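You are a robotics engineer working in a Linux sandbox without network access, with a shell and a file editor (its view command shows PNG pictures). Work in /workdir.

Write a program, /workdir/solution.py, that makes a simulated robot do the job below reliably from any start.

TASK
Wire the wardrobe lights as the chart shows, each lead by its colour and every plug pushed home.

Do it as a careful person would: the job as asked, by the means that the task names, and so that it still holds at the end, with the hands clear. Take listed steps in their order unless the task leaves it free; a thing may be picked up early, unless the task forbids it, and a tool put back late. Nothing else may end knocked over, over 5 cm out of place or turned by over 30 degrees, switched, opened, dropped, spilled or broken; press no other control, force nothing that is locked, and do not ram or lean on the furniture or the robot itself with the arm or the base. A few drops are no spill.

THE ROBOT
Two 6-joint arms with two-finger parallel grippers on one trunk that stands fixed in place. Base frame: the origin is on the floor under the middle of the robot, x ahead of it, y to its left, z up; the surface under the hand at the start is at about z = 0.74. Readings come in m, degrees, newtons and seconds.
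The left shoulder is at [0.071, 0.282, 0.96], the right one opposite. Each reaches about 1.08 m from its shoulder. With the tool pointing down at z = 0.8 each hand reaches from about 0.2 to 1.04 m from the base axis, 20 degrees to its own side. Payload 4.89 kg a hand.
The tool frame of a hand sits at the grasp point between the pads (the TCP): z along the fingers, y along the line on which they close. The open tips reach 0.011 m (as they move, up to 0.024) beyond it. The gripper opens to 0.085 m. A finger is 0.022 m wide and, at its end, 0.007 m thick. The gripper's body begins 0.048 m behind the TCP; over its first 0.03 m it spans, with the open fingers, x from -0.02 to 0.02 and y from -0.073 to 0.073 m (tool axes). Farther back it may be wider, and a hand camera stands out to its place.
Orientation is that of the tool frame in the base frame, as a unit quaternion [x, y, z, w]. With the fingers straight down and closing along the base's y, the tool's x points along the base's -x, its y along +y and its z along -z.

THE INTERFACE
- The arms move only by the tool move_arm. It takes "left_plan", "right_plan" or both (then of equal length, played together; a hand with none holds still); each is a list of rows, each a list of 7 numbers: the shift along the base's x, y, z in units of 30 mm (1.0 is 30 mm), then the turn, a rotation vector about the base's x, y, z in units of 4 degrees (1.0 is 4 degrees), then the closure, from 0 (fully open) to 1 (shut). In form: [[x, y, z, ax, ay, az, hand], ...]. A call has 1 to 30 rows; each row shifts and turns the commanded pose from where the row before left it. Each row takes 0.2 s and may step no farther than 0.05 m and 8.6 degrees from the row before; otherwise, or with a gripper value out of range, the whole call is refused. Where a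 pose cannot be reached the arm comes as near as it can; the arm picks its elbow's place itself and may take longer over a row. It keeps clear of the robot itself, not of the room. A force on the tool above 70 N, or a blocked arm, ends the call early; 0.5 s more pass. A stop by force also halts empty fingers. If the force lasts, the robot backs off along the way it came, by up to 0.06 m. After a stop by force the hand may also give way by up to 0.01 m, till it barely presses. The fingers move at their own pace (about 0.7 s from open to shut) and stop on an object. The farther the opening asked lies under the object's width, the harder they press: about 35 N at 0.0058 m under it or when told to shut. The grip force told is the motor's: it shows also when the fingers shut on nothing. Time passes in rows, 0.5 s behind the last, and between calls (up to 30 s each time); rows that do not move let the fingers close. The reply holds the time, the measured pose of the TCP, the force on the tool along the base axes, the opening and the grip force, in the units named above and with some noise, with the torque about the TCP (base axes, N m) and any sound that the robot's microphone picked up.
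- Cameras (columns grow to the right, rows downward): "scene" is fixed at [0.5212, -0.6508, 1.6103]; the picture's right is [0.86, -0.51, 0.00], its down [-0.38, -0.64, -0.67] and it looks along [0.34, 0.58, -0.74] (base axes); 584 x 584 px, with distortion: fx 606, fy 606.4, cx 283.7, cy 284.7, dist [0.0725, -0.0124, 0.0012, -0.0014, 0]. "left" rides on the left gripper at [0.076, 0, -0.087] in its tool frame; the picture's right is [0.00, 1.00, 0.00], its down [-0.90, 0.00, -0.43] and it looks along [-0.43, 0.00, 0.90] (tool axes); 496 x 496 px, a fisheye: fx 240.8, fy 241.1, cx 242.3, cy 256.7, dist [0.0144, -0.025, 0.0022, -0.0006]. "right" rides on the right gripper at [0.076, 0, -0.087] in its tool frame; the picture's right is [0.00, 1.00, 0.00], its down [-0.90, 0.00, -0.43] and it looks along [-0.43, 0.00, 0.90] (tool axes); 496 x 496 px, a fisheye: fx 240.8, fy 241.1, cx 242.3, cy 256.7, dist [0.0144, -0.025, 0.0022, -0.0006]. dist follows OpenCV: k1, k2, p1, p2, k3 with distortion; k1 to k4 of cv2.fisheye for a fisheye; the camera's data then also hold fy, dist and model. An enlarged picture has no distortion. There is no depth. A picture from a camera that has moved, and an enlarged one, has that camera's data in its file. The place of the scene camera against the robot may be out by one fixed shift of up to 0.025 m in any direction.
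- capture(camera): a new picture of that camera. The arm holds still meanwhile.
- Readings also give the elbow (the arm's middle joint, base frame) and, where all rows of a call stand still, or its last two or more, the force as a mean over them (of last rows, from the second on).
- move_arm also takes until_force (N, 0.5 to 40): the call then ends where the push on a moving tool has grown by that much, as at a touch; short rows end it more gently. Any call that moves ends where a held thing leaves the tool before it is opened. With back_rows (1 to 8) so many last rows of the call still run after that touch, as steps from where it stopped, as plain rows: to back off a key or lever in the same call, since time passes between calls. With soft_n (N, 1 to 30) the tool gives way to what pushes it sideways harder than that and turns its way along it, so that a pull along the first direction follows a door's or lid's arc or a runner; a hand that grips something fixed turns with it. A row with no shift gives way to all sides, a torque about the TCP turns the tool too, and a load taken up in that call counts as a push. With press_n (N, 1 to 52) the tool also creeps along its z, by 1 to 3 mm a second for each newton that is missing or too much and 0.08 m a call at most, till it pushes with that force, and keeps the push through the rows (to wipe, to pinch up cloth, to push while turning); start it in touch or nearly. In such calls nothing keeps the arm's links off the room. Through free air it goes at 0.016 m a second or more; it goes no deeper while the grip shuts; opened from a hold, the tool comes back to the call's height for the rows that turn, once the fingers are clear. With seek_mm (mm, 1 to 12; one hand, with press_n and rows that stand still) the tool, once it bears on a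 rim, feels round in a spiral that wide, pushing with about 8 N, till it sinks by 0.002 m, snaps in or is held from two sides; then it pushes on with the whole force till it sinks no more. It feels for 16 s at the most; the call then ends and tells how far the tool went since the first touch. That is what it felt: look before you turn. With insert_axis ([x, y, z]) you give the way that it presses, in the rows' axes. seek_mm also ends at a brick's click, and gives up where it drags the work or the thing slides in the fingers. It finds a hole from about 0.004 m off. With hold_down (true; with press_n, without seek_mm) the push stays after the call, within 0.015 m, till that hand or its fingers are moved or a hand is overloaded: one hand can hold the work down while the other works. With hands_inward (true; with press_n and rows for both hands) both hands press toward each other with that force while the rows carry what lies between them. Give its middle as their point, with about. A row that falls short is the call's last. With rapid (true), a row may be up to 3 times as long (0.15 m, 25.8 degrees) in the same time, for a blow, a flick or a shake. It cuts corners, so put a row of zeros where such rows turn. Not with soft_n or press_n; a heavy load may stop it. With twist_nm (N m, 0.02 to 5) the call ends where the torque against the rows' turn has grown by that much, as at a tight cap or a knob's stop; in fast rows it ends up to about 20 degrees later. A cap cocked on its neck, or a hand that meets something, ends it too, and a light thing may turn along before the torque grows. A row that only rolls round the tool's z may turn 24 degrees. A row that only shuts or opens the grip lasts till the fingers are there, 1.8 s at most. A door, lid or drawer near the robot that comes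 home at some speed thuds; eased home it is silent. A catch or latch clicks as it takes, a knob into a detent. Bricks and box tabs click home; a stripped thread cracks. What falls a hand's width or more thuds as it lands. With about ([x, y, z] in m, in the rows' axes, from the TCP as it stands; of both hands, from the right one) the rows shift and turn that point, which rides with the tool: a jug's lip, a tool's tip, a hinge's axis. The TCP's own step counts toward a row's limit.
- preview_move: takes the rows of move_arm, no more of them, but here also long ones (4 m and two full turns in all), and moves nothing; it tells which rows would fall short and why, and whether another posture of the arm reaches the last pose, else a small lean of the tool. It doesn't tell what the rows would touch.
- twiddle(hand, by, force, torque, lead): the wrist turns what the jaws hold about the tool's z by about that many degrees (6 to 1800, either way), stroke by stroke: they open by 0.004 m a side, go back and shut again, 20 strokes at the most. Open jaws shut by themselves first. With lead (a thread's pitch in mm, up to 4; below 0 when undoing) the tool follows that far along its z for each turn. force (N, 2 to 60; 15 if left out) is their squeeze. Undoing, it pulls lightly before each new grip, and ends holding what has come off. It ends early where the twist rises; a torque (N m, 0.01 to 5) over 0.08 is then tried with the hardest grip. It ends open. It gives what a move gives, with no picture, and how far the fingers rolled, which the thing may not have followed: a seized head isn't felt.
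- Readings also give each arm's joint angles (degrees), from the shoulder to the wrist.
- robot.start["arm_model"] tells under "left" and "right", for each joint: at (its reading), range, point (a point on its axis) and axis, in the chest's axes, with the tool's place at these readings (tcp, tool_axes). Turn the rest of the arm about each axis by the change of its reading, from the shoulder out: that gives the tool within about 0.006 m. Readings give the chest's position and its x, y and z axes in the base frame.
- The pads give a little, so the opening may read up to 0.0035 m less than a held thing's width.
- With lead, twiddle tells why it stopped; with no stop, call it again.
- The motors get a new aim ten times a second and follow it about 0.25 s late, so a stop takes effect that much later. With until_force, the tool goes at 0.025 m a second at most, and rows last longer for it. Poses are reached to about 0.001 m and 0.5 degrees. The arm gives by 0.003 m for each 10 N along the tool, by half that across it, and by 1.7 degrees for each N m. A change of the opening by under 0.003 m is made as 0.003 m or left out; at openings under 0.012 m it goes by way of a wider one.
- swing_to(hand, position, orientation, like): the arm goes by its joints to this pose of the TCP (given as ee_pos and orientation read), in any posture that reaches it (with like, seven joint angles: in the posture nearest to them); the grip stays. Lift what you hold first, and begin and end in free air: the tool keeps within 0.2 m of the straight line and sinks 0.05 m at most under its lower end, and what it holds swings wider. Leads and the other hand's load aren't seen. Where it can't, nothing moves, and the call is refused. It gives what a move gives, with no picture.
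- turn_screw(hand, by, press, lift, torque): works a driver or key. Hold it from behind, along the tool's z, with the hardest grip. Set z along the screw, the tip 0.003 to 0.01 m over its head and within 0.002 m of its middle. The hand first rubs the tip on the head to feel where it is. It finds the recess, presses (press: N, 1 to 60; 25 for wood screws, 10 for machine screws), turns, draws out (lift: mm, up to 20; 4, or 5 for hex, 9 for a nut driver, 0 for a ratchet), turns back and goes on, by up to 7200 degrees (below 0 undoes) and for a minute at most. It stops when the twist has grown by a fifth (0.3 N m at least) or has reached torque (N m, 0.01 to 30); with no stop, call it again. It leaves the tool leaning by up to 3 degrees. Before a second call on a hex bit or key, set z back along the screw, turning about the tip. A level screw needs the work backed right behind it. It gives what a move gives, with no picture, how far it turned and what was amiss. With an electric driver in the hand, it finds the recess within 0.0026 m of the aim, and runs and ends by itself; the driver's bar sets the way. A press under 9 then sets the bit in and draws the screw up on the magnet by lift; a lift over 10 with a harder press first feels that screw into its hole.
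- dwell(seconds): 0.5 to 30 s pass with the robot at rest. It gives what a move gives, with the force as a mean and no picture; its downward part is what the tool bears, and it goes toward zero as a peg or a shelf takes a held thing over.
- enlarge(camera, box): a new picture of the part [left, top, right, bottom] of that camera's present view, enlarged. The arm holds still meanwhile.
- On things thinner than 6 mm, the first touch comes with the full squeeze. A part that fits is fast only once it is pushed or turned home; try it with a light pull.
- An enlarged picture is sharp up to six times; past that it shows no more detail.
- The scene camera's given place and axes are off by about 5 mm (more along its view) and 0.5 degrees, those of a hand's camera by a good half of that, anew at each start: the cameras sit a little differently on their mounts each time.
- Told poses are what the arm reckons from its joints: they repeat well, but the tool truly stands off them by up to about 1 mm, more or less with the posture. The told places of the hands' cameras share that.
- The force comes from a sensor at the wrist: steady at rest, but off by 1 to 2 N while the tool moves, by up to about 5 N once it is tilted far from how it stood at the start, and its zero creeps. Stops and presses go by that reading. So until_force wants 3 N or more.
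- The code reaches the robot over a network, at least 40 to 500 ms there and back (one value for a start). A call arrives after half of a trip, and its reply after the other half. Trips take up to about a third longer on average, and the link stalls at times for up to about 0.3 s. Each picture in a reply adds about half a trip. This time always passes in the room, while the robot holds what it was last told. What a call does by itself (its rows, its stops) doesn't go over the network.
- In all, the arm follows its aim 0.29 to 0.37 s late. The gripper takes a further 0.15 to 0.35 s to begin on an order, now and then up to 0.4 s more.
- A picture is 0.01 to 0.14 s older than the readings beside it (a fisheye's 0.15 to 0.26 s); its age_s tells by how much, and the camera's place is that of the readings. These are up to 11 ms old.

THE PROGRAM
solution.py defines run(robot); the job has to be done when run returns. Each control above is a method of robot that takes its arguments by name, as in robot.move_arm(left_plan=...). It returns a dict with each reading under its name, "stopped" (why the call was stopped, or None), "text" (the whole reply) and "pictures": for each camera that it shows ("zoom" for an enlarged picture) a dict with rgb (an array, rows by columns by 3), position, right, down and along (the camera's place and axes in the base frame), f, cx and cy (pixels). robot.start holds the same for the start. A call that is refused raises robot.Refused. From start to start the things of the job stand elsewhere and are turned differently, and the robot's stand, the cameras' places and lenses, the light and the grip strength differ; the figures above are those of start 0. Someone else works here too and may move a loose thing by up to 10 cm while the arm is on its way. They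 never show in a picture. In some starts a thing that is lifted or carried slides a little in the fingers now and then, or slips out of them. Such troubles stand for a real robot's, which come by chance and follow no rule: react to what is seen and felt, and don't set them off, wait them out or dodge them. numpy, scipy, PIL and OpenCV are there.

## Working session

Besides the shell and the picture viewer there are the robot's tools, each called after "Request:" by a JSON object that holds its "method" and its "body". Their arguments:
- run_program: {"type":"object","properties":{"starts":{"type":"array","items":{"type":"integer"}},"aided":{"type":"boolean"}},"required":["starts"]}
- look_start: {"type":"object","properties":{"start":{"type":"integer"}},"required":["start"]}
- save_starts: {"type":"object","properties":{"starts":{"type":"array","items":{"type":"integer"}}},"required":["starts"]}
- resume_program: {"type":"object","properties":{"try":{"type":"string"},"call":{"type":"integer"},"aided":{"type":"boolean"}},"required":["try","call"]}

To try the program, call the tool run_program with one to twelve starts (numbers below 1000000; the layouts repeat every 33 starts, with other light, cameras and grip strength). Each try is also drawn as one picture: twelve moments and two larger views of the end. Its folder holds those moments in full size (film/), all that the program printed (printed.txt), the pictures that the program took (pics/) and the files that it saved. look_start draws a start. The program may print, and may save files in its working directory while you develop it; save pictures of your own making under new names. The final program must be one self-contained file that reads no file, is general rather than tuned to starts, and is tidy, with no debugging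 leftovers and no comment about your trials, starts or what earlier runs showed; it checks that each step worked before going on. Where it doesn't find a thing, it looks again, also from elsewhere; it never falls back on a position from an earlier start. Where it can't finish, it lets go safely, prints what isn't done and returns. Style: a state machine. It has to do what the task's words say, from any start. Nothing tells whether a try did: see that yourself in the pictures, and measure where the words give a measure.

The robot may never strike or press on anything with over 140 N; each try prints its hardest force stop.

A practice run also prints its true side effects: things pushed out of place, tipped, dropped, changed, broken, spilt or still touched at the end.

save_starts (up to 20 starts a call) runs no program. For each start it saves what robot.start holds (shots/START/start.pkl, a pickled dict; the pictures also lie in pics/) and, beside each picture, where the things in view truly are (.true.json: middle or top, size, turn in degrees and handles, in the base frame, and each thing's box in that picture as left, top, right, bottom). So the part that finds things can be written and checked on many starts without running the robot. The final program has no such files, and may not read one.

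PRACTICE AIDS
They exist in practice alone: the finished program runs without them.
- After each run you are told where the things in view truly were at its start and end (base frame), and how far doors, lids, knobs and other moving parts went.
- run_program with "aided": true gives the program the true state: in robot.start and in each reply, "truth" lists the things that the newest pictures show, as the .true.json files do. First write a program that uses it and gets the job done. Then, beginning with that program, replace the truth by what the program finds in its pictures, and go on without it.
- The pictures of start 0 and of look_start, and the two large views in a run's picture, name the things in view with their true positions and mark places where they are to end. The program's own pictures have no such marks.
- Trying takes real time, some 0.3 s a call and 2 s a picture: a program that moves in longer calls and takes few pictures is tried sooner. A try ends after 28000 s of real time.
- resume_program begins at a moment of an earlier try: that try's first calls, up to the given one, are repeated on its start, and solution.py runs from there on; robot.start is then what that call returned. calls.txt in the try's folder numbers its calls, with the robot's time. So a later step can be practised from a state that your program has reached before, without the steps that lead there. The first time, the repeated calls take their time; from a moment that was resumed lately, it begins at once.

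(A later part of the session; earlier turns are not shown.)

View /workdir/my/scene_0.png

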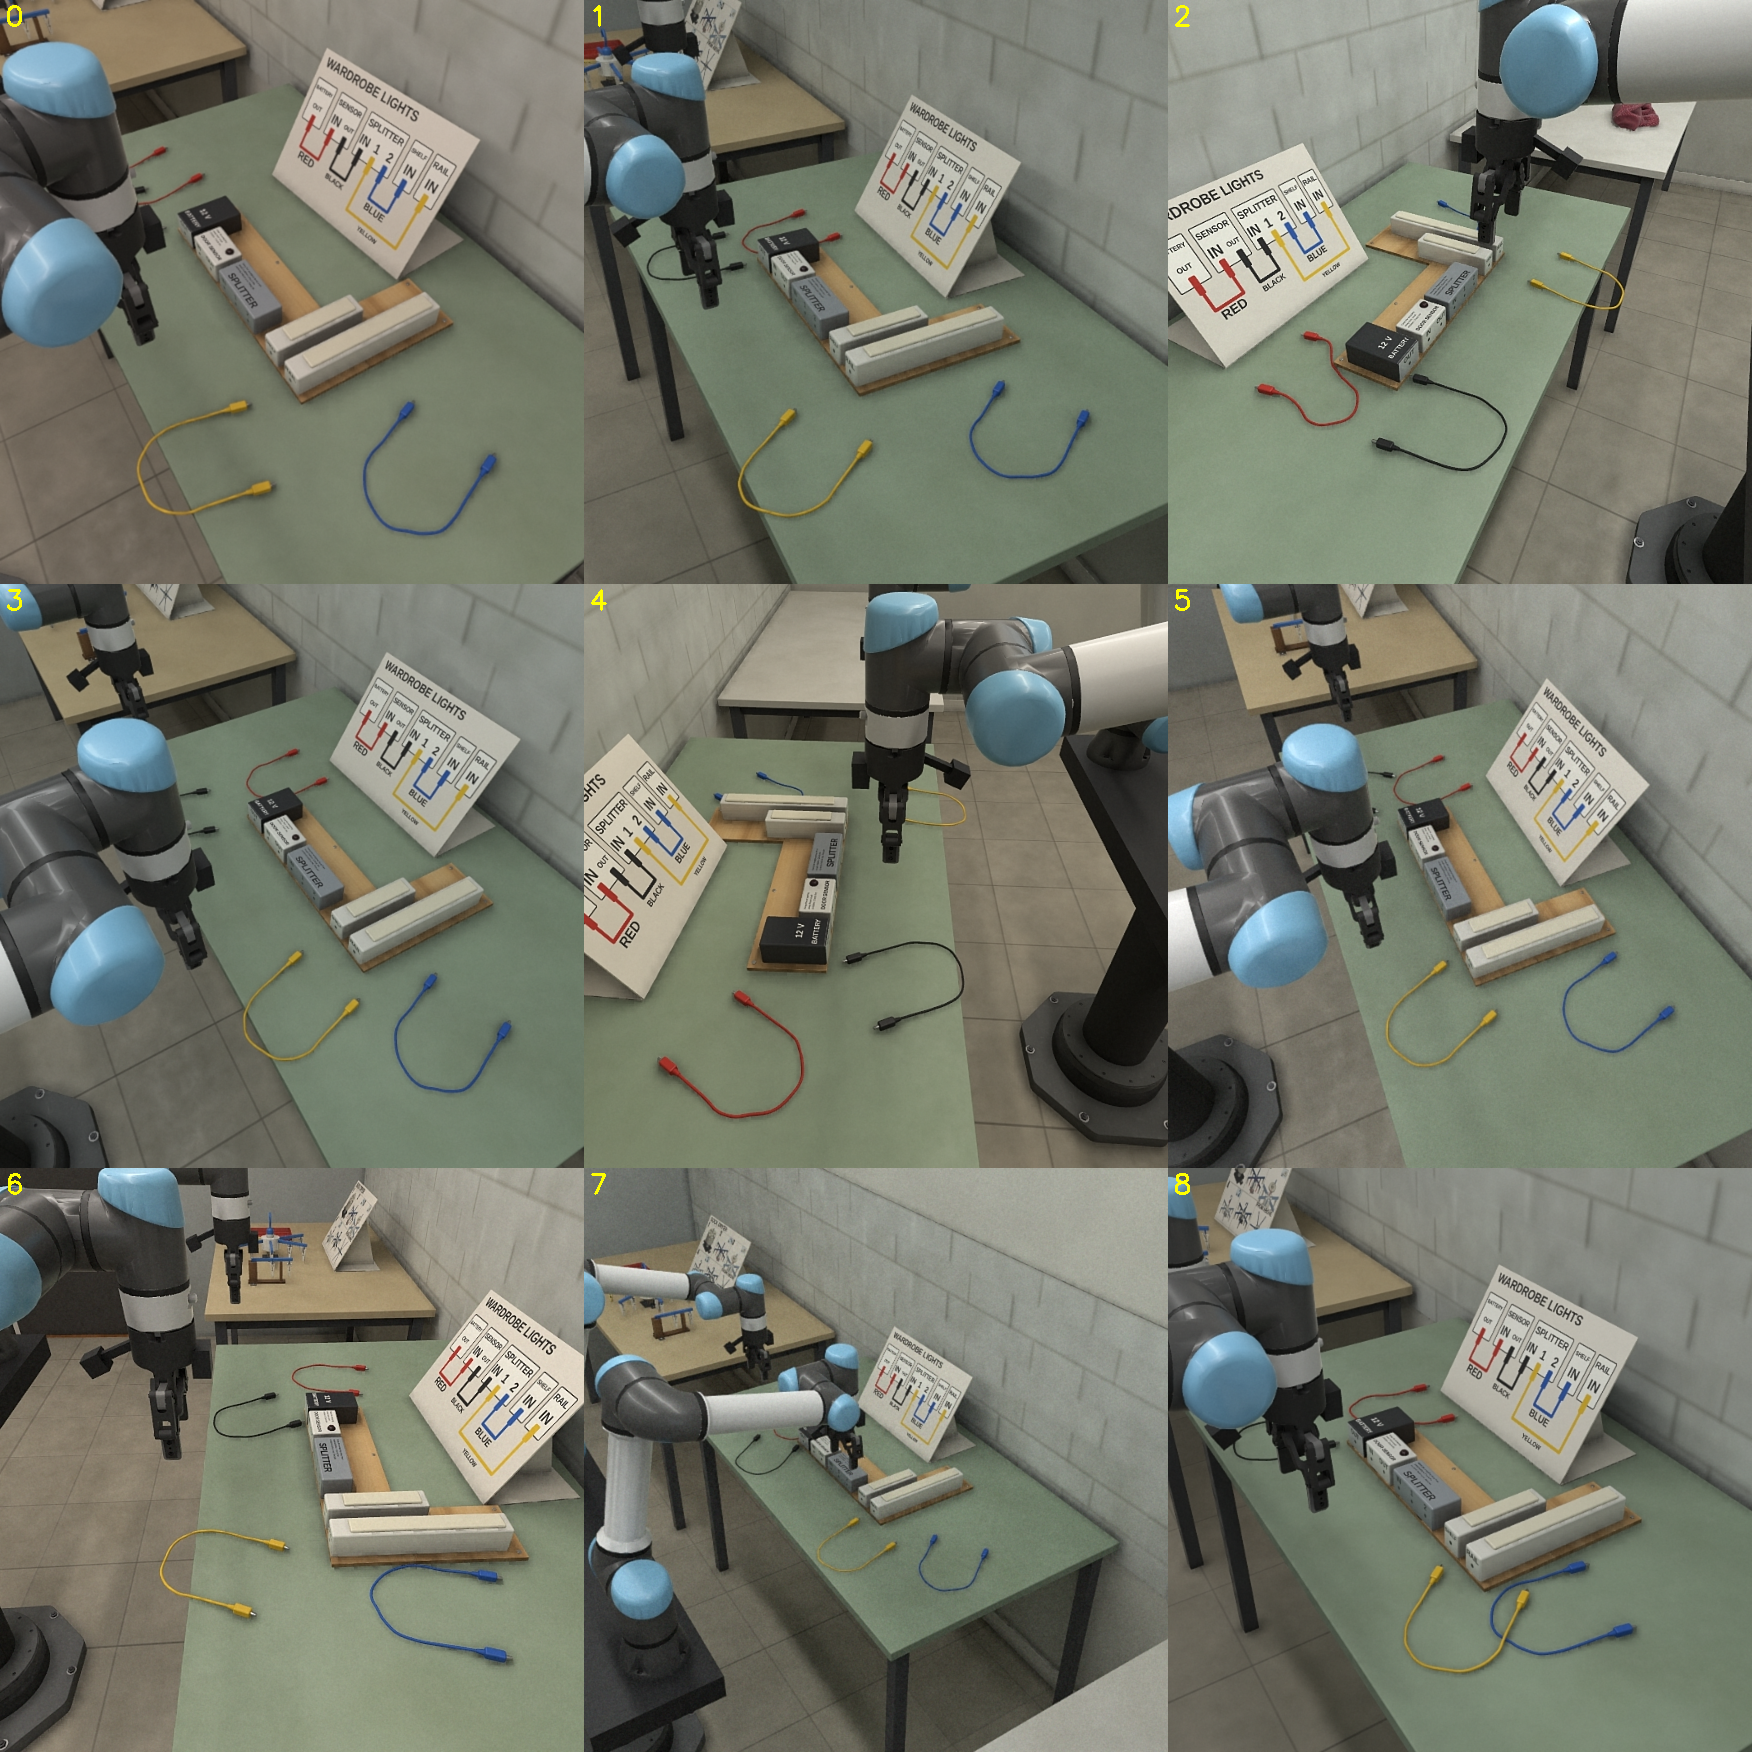

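View /workdir/my/scene_9.png

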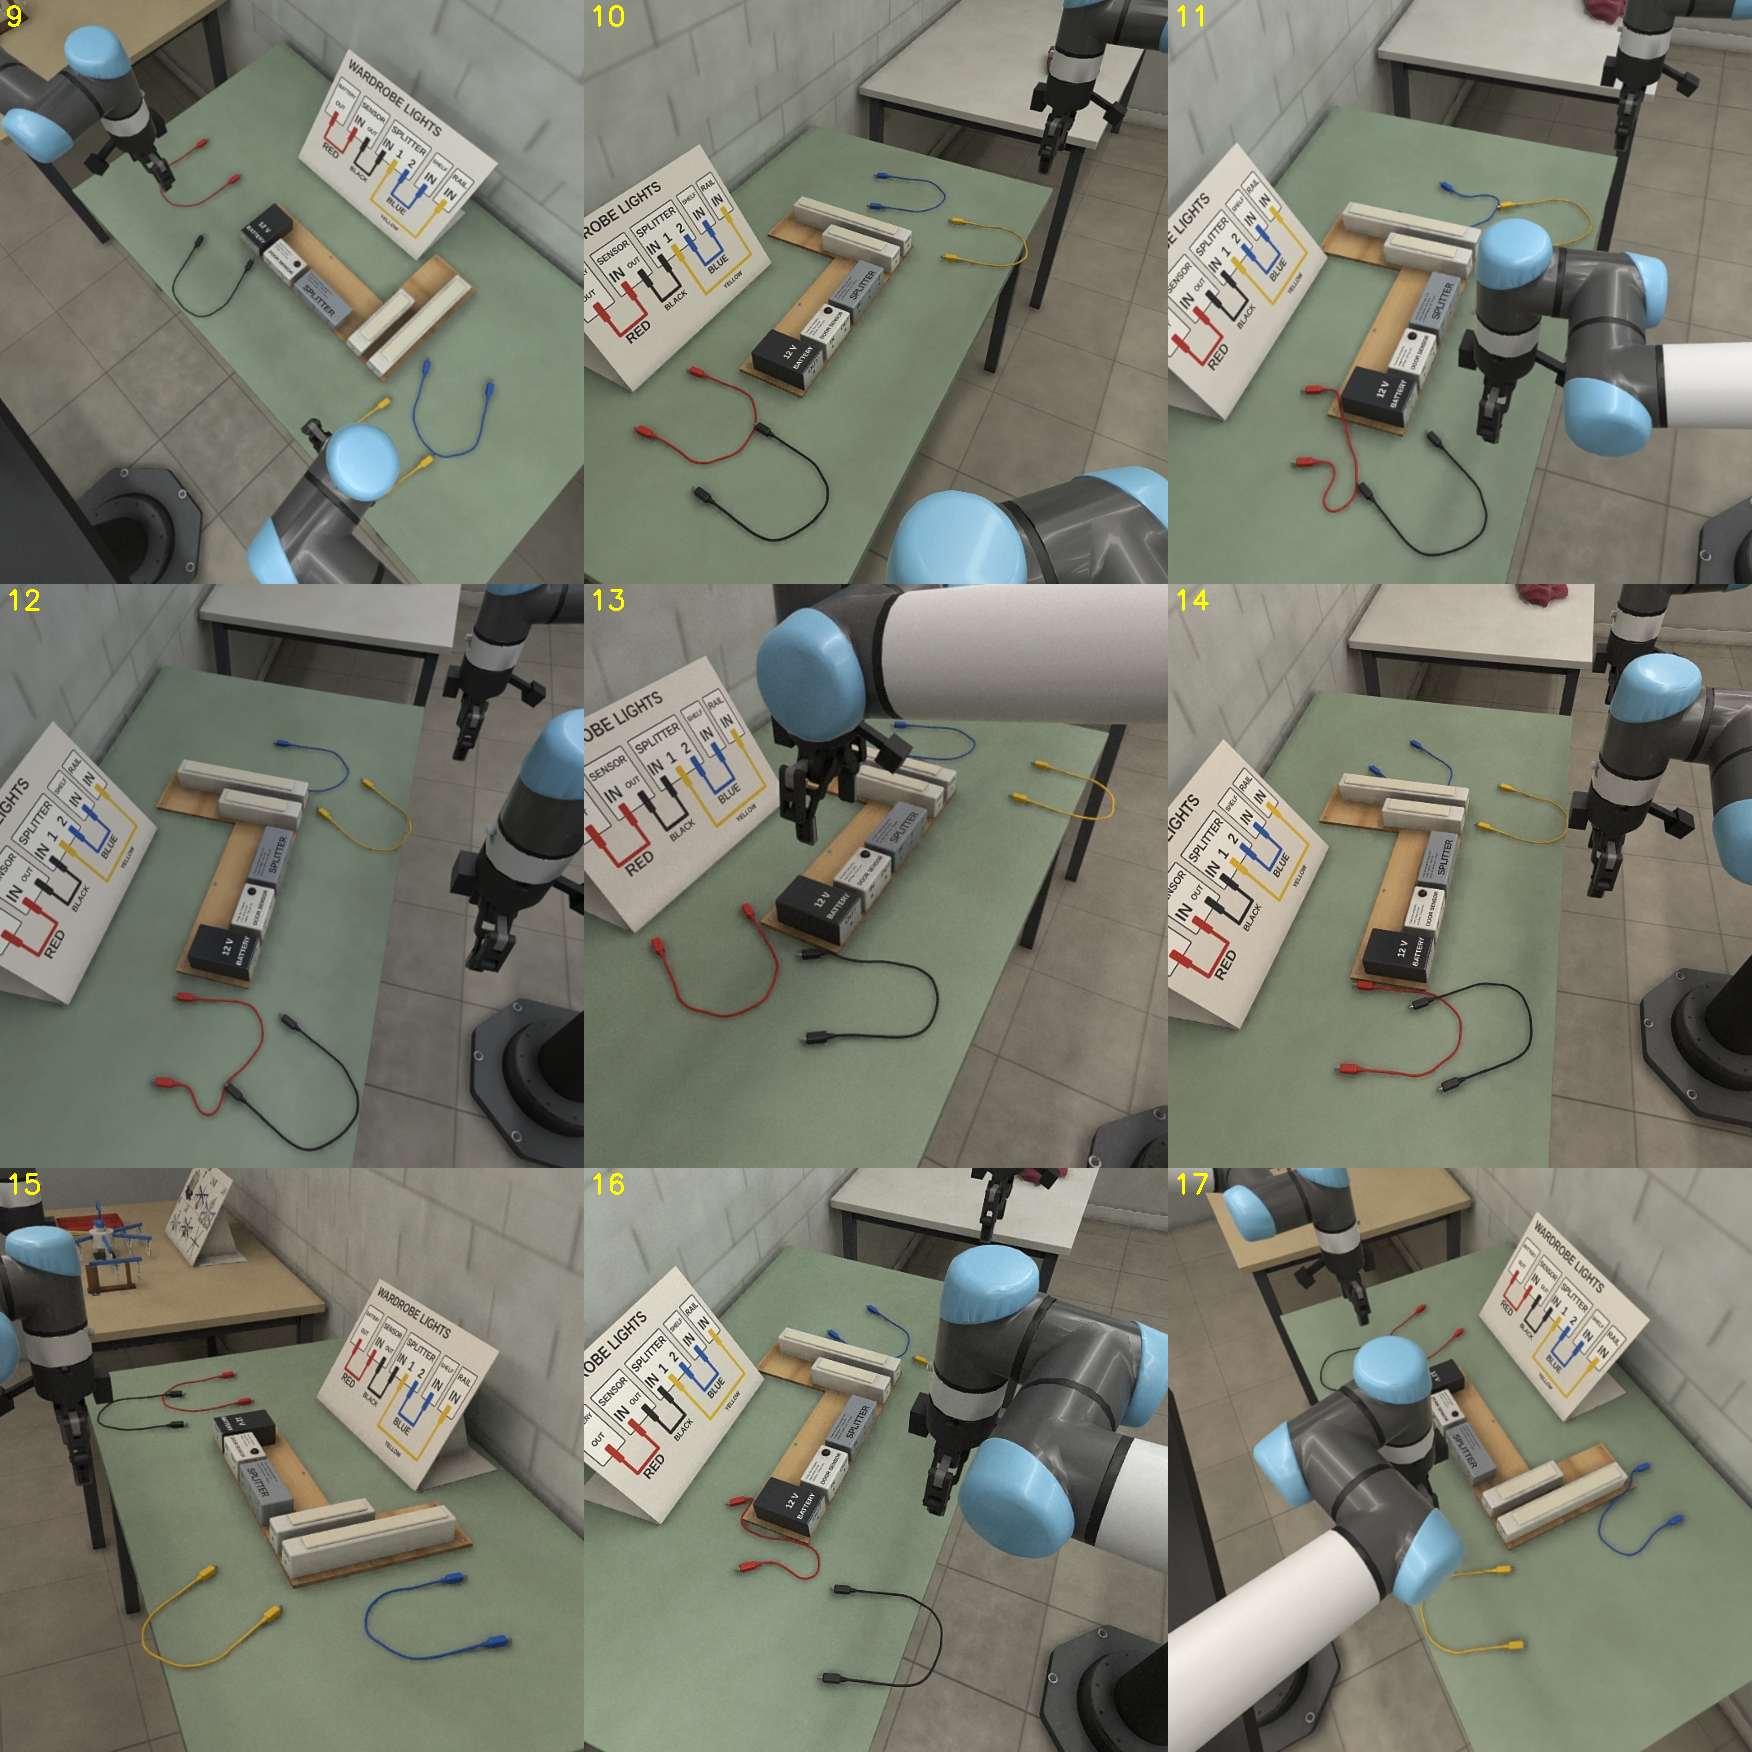

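View /workdir/my/scene_18.png

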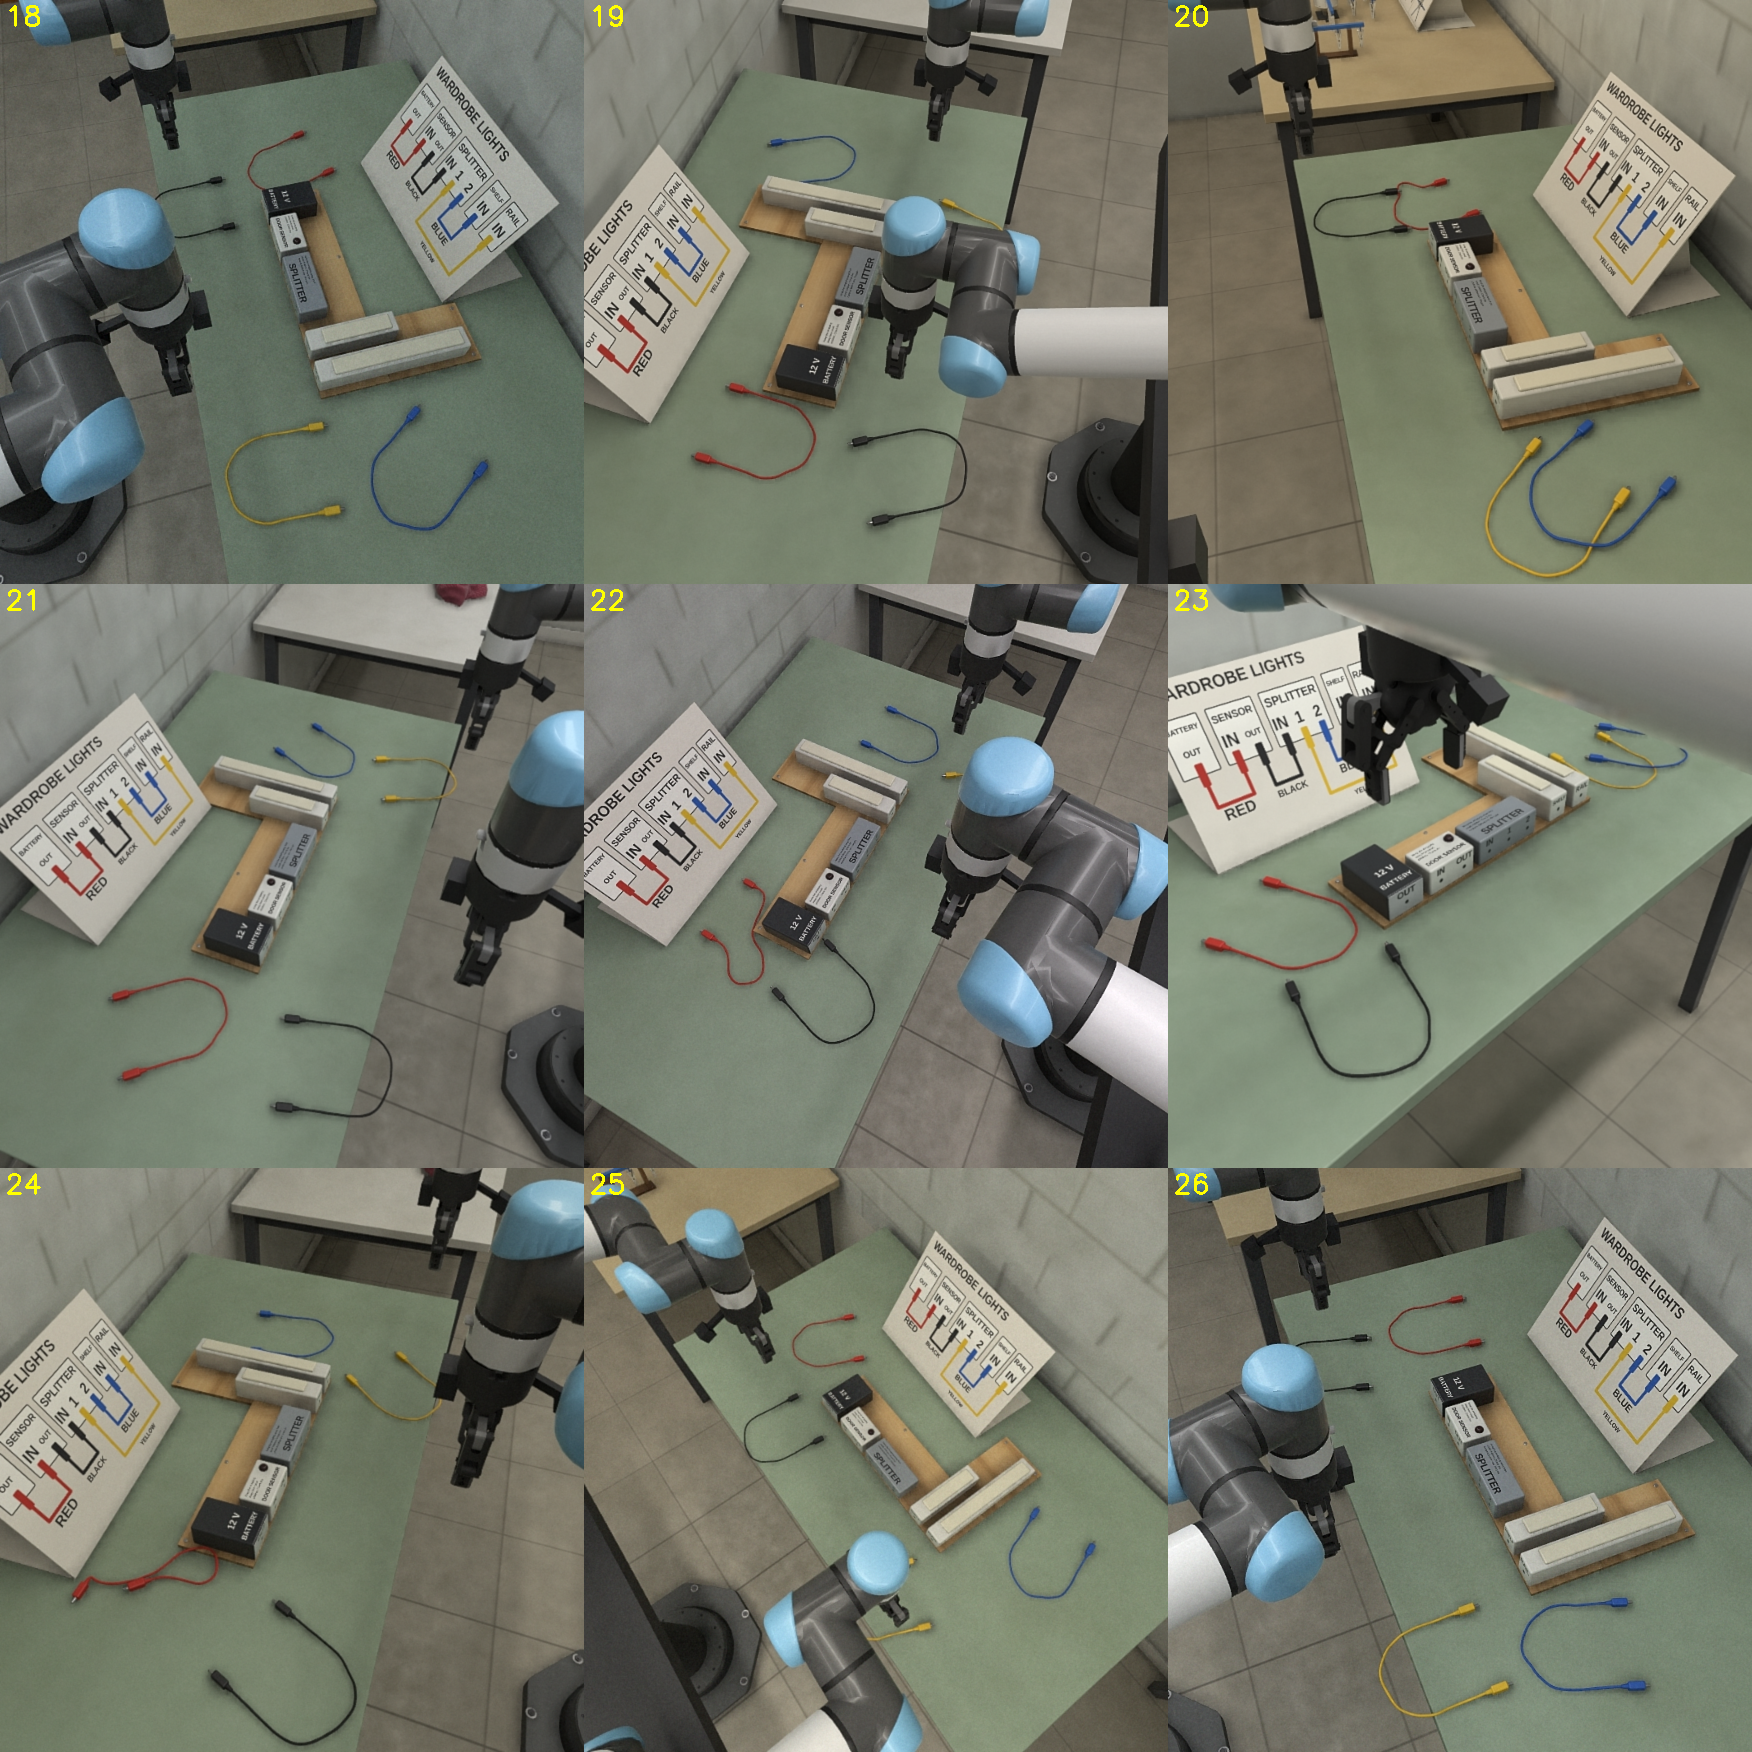

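View /workdir/my/scene_27.png

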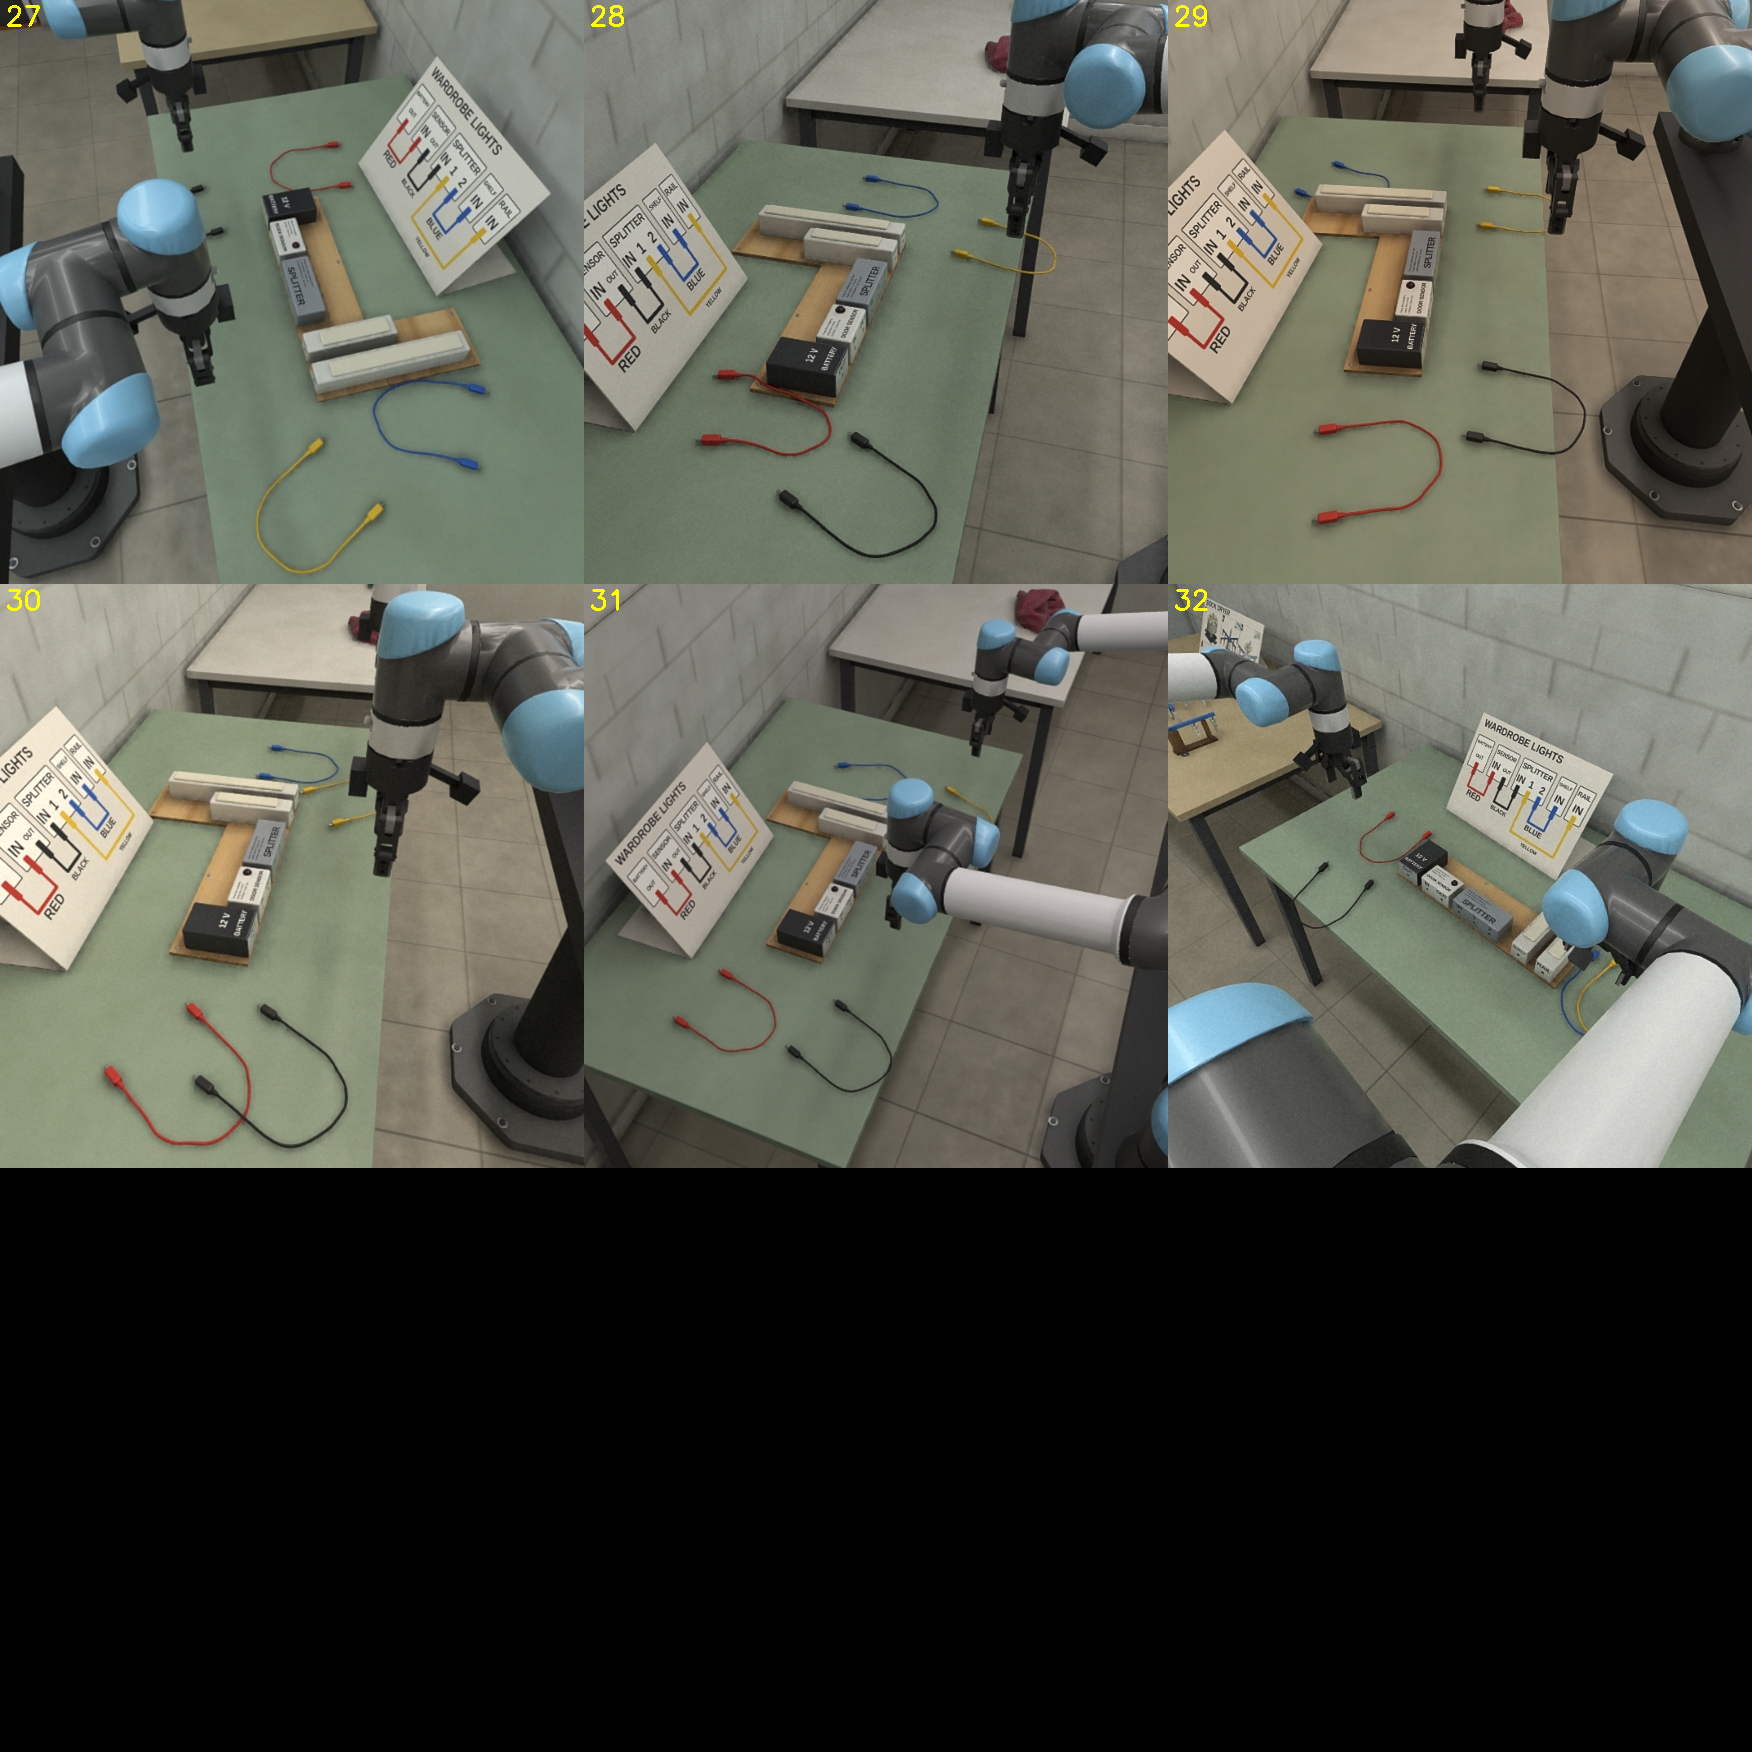

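```bash
cd /workdir; cat > my/stats.py <<'E'
import pickle,json,numpy as np
for s in range(33):
    d=pickle.load(open(f'shots/{s}/start.pkl','rb'))
    th={}
    for c in ['scene','left','right']:
        for t in json.load(open(f'shots/{s}/pics/000_{c}.true.json'))['things']:
            th[(t['name'],tuple(t['centre']))]=t
    out=[]
    for k,t in sorted(th.items()):
        if 'plug' in t['name']:
            out.append(f"{t['name'][:3]}({t['centre'][0]:.2f},{t['centre'][1]:.2f},{t['centre'][2]*1000%100:.0f},{t['yaw']:.0f},{t['tilt']})")
        elif 'lead' not in t['name']: out.append(str(t))
    p=d['pictures']
    print(s,d['chest position'][2],' '.join(out))
    if s<8: print('   ',d['left_ee_pos'],d['right_ee_pos'],p['left']['f'],p['left']['rgb'].shape,p['left'].get('model'),p['right']['f'],p['scene']['f'],p['scene']['rgb'].shape)
E
python3 my/stats.py
```

```text
0 0.9602 bla(0.77,0.32,46,-98,90) bla(0.79,0.46,47,-98,88) blu(0.95,-0.30,46,-71,90) blu(1.00,-0.44,46,-71,90) red(0.89,0.58,46,-78,90) red(0.92,0.44,46,-78,90) yel(0.68,-0.29,46,-104,90) yel(0.72,-0.15,46,-104,90)
    [0.5372, 0.3229, 1.0231] [0.5911, -0.1677, 1.0933] 240.8 (496, 496, 3) fisheye 240.8 606.0 (584, 584, 3)
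1 0.9601 bla(0.71,0.29,46,-93,90) bla(0.72,0.43,46,-93,90) blu(0.98,-0.29,46,-57,90) blu(1.05,-0.42,46,-57,90) red(0.92,0.45,46,-80,90) red(0.95,0.31,46,-80,90) yel(0.63,-0.20,46,-57,90) yel(0.71,-0.32,46,-57,90)
    [0.6455, 0.3409, 1.0986] [0.5181, -0.2139, 1.0493] 240.8 (496, 496, 3) fisheye 240.8 784.0 (584, 584, 3)
2 0.96 bla(0.67,0.45,46,-82,90) bla(0.68,0.31,46,-82,90) blu(0.97,-0.31,46,-108,90) blu(1.02,-0.17,46,-108,90) red(0.91,0.45,46,-81,90) red(0.94,0.31,46,-81,90) yel(0.57,-0.20,46,-100,90) yel(0.59,-0.06,46,-100,90)
    [0.5697, 0.2663, 1.0772] [0.6815, -0.2535, 1.0549] 240.8 (496, 496, 3) fisheye 240.8 490.7 (584, 584, 3)
3 0.9599 bla(0.76,0.25,46,-106,90) bla(0.80,0.39,46,-106,90) blu(0.96,-0.33,46,-70,90) blu(1.01,-0.46,46,-70,90) red(1.08,0.41,46,-88,90) red(1.09,0.27,46,-88,90) yel(0.76,-0.16,46,-75,90) yel(0.80,-0.30,46,-74,90)
    [0.672, 0.3312, 1.0383] [0.5494, -0.2229, 1.0748] 240.8 (496, 496, 3) fisheye 240.8 520.2 (584, 584, 3)
4 0.9601 bla(0.65,0.40,46,-65,90) bla(0.71,0.27,46,-65,90) blu(1.01,-0.37,46,-126,90) blu(1.10,-0.25,46,-126,90) red(0.89,0.36,46,-123,90) red(0.97,0.48,46,-123,90) yel(0.62,-0.32,46,-100,90) yel(0.65,-0.18,46,-100,90)
    [0.6567, 0.285, 1.0327] [0.6772, -0.2367, 1.0217] 240.8 (496, 496, 3) fisheye 240.8 516.9 (584, 584, 3)
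5 0.9601 bla(0.71,0.31,46,-127,90) bla(0.79,0.43,46,-127,90) blu(1.04,-0.30,46,-77,90) blu(1.08,-0.44,46,-77,90) red(0.95,0.44,46,-80,90) red(0.97,0.30,46,-80,90) yel(0.71,-0.18,46,-70,90) yel(0.76,-0.32,46,-70,90)
    [0.6879, 0.3346, 1.0491] [0.5765, -0.2371, 1.0865] 240.8 (496, 496, 3) fisheye 240.8 508.7 (584, 584, 3)
6 0.9599 bla(0.78,0.27,46,-68,90) bla(0.83,0.13,46,-68,90) blu(1.06,-0.47,46,-107,90) blu(1.11,-0.34,46,-106,90) red(0.99,0.27,46,-107,90) red(1.04,0.41,46,-107,90) yel(0.71,-0.38,46,-114,90) yel(0.77,-0.25,46,-114,90)
    [0.7065, 0.2605, 1.0155] [0.6382, -0.3106, 1.0267] 240.8 (496, 496, 3) fisheye 240.8 524.5 (584, 584, 3)
7 0.9601 bla(0.66,0.33,46,-57,90) bla(0.74,0.21,46,-57,90) blu(0.85,-0.38,46,-55,90) blu(0.93,-0.50,46,-55,90) red(0.84,0.45,46,-56,90) red(0.92,0.33,46,-56,90) yel(0.70,-0.20,46,-78,90) yel(0.73,-0.34,46,-78,90)
    [0.6635, 0.2962, 1.0068] [0.63, -0.2734, 1.0373] 240.8 (496, 496, 3) fisheye 240.8 788.1 (584, 584, 3)
8 0.96 bla(0.77,0.21,46,-98,90) bla(0.79,0.35,46,-98,90) blu(0.94,-0.48,46,-102,90) blu(0.96,-0.34,46,-102,90) red(1.03,0.17,46,-96,90) red(1.04,0.31,46,-96,90) yel(0.77,-0.23,46,-55,90) yel(0.85,-0.35,47,-55,89)
9 0.9599 bla(0.73,0.36,46,-70,90) bla(0.78,0.22,46,-70,90) blu(0.91,-0.24,46,-63,90) blu(0.97,-0.37,46,-63,90) red(0.91,0.44,46,-93,90) red(0.92,0.58,46,-93,90) yel(0.76,-0.38,46,-99,90) yel(0.78,-0.23,46,-99,90)
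10 0.9601 bla(0.83,0.29,47,-96,90) bla(0.85,0.43,46,-96,90) blu(0.96,-0.40,46,-70,90) blu(1.01,-0.53,46,-70,90) red(1.01,0.39,46,-88,90) red(1.02,0.24,46,-88,90) yel(0.71,-0.30,46,-75,90) yel(0.75,-0.44,46,-75,90)
11 0.9599 bla(0.81,0.29,46,-122,90) bla(0.88,0.41,46,-122,90) blu(0.99,-0.36,46,-117,90) blu(1.06,-0.23,46,-117,90) red(1.00,0.40,46,-70,90) red(1.04,0.26,46,-70,90) yel(0.77,-0.21,46,-59,90) yel(0.84,-0.33,47,-59,90)
12 0.9598 bla(0.72,0.29,46,-114,90) bla(0.78,0.42,47,-114,90) blu(0.90,-0.26,46,-85,90) blu(0.92,-0.41,46,-85,90) red(0.90,0.44,46,-82,90) red(0.91,0.29,46,-82,90) yel(0.68,-0.32,46,-125,90) yel(0.77,-0.20,46,-125,90)
13 0.9599 bla(0.66,0.39,46,-55,90) bla(0.74,0.27,46,-56,90) blu(0.87,-0.32,46,-66,90) blu(0.93,-0.45,46,-66,90) red(0.88,0.24,46,-122,90) red(0.96,0.36,46,-122,90) yel(0.58,-0.42,46,-92,90) yel(0.59,-0.28,46,-92,90)
14 0.9601 bla(0.74,0.50,46,-58,90) bla(0.81,0.38,47,-59,90) blu(0.98,-0.34,46,-123,90) blu(1.06,-0.22,46,-123,90) red(0.90,0.50,46,-84,90) red(0.92,0.36,46,-87,90) yel(0.73,-0.21,46,-104,90) yel(0.76,-0.07,46,-104,90)
15 0.96 bla(0.80,0.33,46,-102,90) bla(0.83,0.47,46,-102,90) blu(1.10,-0.46,46,-95,90) blu(1.11,-0.32,46,-95,90) red(0.97,0.38,46,-90,90) red(0.97,0.52,46,-90,90) yel(0.74,-0.17,46,-61,90) yel(0.81,-0.30,46,-61,90)
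16 0.9599 bla(0.67,0.39,46,-72,90) bla(0.71,0.26,46,-72,90) blu(0.97,-0.50,46,-112,90) blu(1.02,-0.36,46,-112,90) red(0.89,0.28,46,-51,90) red(0.98,0.17,46,-51,90) yel(0.76,-0.50,46,-98,90) yel(0.78,-0.36,46,-98,90)
17 0.96 bla(0.66,0.33,46,-104,90) bla(0.70,0.47,47,-104,90) blu(1.06,-0.30,46,-91,90) blu(1.09,-0.17,46,-94,90) red(0.85,0.54,46,-68,90) red(0.90,0.41,46,-68,90) yel(0.63,-0.37,46,-111,90) yel(0.68,-0.23,46,-111,90)
18 0.9599 bla(0.67,0.44,46,-90,90) bla(0.67,0.29,46,-90,90) blu(0.92,-0.22,46,-58,90) blu(1.00,-0.34,46,-58,90) red(0.90,0.54,46,-75,90) red(0.94,0.40,46,-75,90) yel(0.72,-0.34,46,-95,90) yel(0.73,-0.20,46,-95,90)
19 0.96 bla(0.58,0.48,46,-61,90) bla(0.65,0.35,46,-61,90) blu(0.98,-0.22,46,-61,90) blu(1.05,-0.34,46,-61,90) red(0.90,0.31,46,-92,90) red(0.90,0.45,46,-92,90) yel(0.61,-0.26,46,-106,90) yel(0.65,-0.12,46,-106,90)
20 0.96 bla(0.77,0.40,46,-94,90) bla(0.78,0.55,47,-94,90) blu(0.93,-0.18,46,-61,90) blu(1.00,-0.30,46,-58,90) red(0.89,0.56,46,-76,90) red(0.93,0.42,46,-76,90) yel(0.84,-0.19,46,-52,90) yel(0.93,-0.31,46,-53,90)
21 0.96 bla(0.73,0.55,46,-75,90) bla(0.77,0.41,46,-75,90) blu(0.99,-0.39,46,-114,90) blu(1.05,-0.26,46,-114,90) red(0.98,0.59,46,-51,90) red(1.07,0.48,46,-51,90) yel(0.74,-0.19,46,-66,90) yel(0.80,-0.32,46,-66,90)
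22 0.96 bla(0.73,0.25,46,-107,90) bla(0.78,0.39,46,-107,90) blu(0.92,-0.43,46,-93,90) blu(0.93,-0.28,46,-93,90) red(0.97,0.21,46,-93,90) red(0.98,0.35,46,-93,90) yel(0.61,-0.17,46,-59,90) yel(0.68,-0.29,46,-59,90)
23 0.96 bla(0.71,0.17,46,-105,90) bla(0.75,0.31,46,-105,90) blu(0.84,-0.48,46,-61,90) blu(0.91,-0.61,46,-61,90) red(0.90,0.34,46,-64,90) red(0.96,0.21,46,-64,90) yel(0.89,-0.56,46,-95,90) yel(0.90,-0.42,46,-95,90)
24 0.9599 bla(0.79,0.25,46,-112,90) bla(0.84,0.39,46,-112,90) blu(1.05,-0.34,46,-79,90) blu(1.08,-0.48,46,-79,90) red(1.03,0.29,46,-49,90) red(1.11,0.33,46,-3,90) yel(0.73,-0.42,46,-128,90) yel(0.82,-0.31,46,-129,90)
25 0.96 bla(0.69,0.11,46,-96,90) bla(0.71,0.26,46,-96,90) blu(1.01,-0.36,46,-72,90) blu(1.05,-0.50,46,-72,90) red(0.92,0.25,46,-114,90) red(0.98,0.38,46,-114,90) yel(0.63,-0.40,46,-113,90) yel(0.69,-0.27,46,-113,90)
26 0.9599 bla(0.74,0.36,46,-107,90) bla(0.78,0.50,46,-107,90) blu(0.95,-0.41,46,-109,90) blu(0.99,-0.27,46,-109,90) red(1.01,0.40,46,-96,90) red(1.02,0.54,46,-96,90) yel(0.74,-0.33,46,-91,90) yel(0.74,-0.18,46,-91,90)
27 0.96 bla(0.57,0.39,46,-81,90) bla(0.59,0.25,46,-81,90) blu(0.94,-0.37,46,-121,90) blu(1.01,-0.25,46,-121,90) red(0.93,0.32,46,-95,90) red(0.94,0.46,46,-95,90) yel(0.68,-0.28,46,-63,90) yel(0.75,-0.41,46,-63,90)
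28 0.96 bla(0.70,0.36,46,-116,90) bla(0.77,0.49,46,-116,90) blu(0.90,-0.46,46,-93,90) blu(0.91,-0.31,46,-93,90) red(0.91,0.42,46,-75,90) red(0.95,0.28,46,-75,90) yel(0.61,-0.33,46,-103,90) yel(0.64,-0.18,46,-103,90)
29 0.96 bla(0.59,0.32,46,-97,90) bla(0.61,0.46,46,-98,90) blu(1.01,-0.30,46,-116,90) blu(1.07,-0.17,46,-116,90) red(0.81,0.61,46,-76,90) red(0.85,0.47,46,-76,90) yel(0.60,-0.22,46,-95,90) yel(0.61,-0.08,46,-95,90)
30 0.9599 bla(0.66,0.43,46,-117,90) bla(0.72,0.56,47,-116,88) blu(0.81,-0.38,46,-90,90) blu(0.81,-0.23,46,-90,90) red(0.77,0.45,46,-123,90) red(0.85,0.57,46,-123,90) yel(0.61,-0.08,46,-53,90) yel(0.69,-0.19,46,-53,90)
31 0.9599 bla(0.72,0.29,46,-108,90) bla(0.77,0.42,46,-108,90) blu(0.98,-0.32,46,-64,90) blu(1.04,-0.45,46,-64,90) red(0.99,0.31,46,-101,90) red(1.02,0.45,46,-101,90) yel(0.72,-0.46,46,-110,90) yel(0.77,-0.33,46,-110,90)
32 0.9599 bla(0.64,0.41,46,-73,90) bla(0.68,0.27,46,-73,90) blu(0.88,-0.41,46,-94,90) blu(0.89,-0.27,46,-93,90) red(0.91,0.44,46,-85,90) red(0.92,0.30,46,-85,90) yel(0.88,-0.45,46,-98,90) yel(0.91,-0.31,46,-99,90)
```

```bash
cd /workdir; cat > my/lib0.py <<'E'
import numpy as np, cv2, pickle
from scipy.spatial.transform import Rotation as Rot
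DOWN=np.diag([-1.,1,-1])
def ori(yaw=0,pitch=0):
    # pitch>0: fingers lean forward (point ahead)
    return Rot.from_euler('z',yaw,degrees=True).as_matrix()@Rot.from_euler('y',-pitch,degrees=True).as_matrix()@DOWN
class R:
    def __init__(s,robot):
        s.r=robot; s.last=robot.start; s.grip={'left':0,'right':0}; s.n=0
    def pose(s,h):
        return np.array(s.last[h+'_ee_pos']),Rot.from_quat(s.last[h+'_orientation']).as_matrix()
    def move(s,h,p=None,Rm=None,grip=None,step=0.04,hold=0,**kw):
        p0,R0=s.pose(h)
        if p is None:p=p0
        if Rm is None:Rm=R0
        if grip is not None:s.grip[h]=grip
        d=np.array(p)-p0; rv=Rot.from_matrix(Rm@R0.T).as_rotvec(degrees=True)
        n=max(1,int(np.ceil(max(np.linalg.norm(d)/step,np.linalg.norm(rv)/8))))
        rows=[list(d/n/0.03)+list(rv/n/4)+[s.grip[h]]]*n+[[0]*6+[s.grip[h]]]*hold
        s.last=s.r.move_arm(**{h+'_plan':[[float(x) for x in r] for r in rows]},**kw)
        return s.last
    def save(s,name,rep):
        pickle.dump(rep,open(name+'.pkl','wb'))
    def cap(s,c,name):
        r=s.r.capture(camera=c); s.save(name,r); return r['pictures'][c]
    def zoom(s,c,box,name):
        r=s.r.enlarge(camera=c,box=box); s.save(name,r); return r['pictures']['zoom']
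E
cat my/lib0.py > solution.py; cat >> solution.py <<'E'
def run(robot):
    r=R(robot)
    print(robot.start.get('truth'))
    x=r.move('right',[0.75,-0.05,0.95],ori(0,20))
    print(x['text']); print(x.keys()); print(x.get('pictures',{}).keys())
    r.cap('right','a')
    x=r.move('right',[0.74,0.0,0.83],ori(0,30))
    print(x['text'])
    r.cap('right','b')
    z=r.zoom('right',[124,124,372,372],'bz')
    print({k:(v if k!='rgb' else v.shape) for k,v in z.items()}); 
    z=r.zoom('right',[0,124,248,372],'bz2')
    z=r.zoom('right',[248,124,496,372],'bz3')
    x=r.move('right',[0.70,-0.15,0.83],ori(-14,0))
    r.cap('right','c')
    z=r.zoom('right',[186,220,310,344],'cz')
    print(z.keys())
    x=r.robot.dwell(seconds=1) if 0 else robot.dwell(seconds=1)
    print(x['text'])
E
```

```text
(no output)
```

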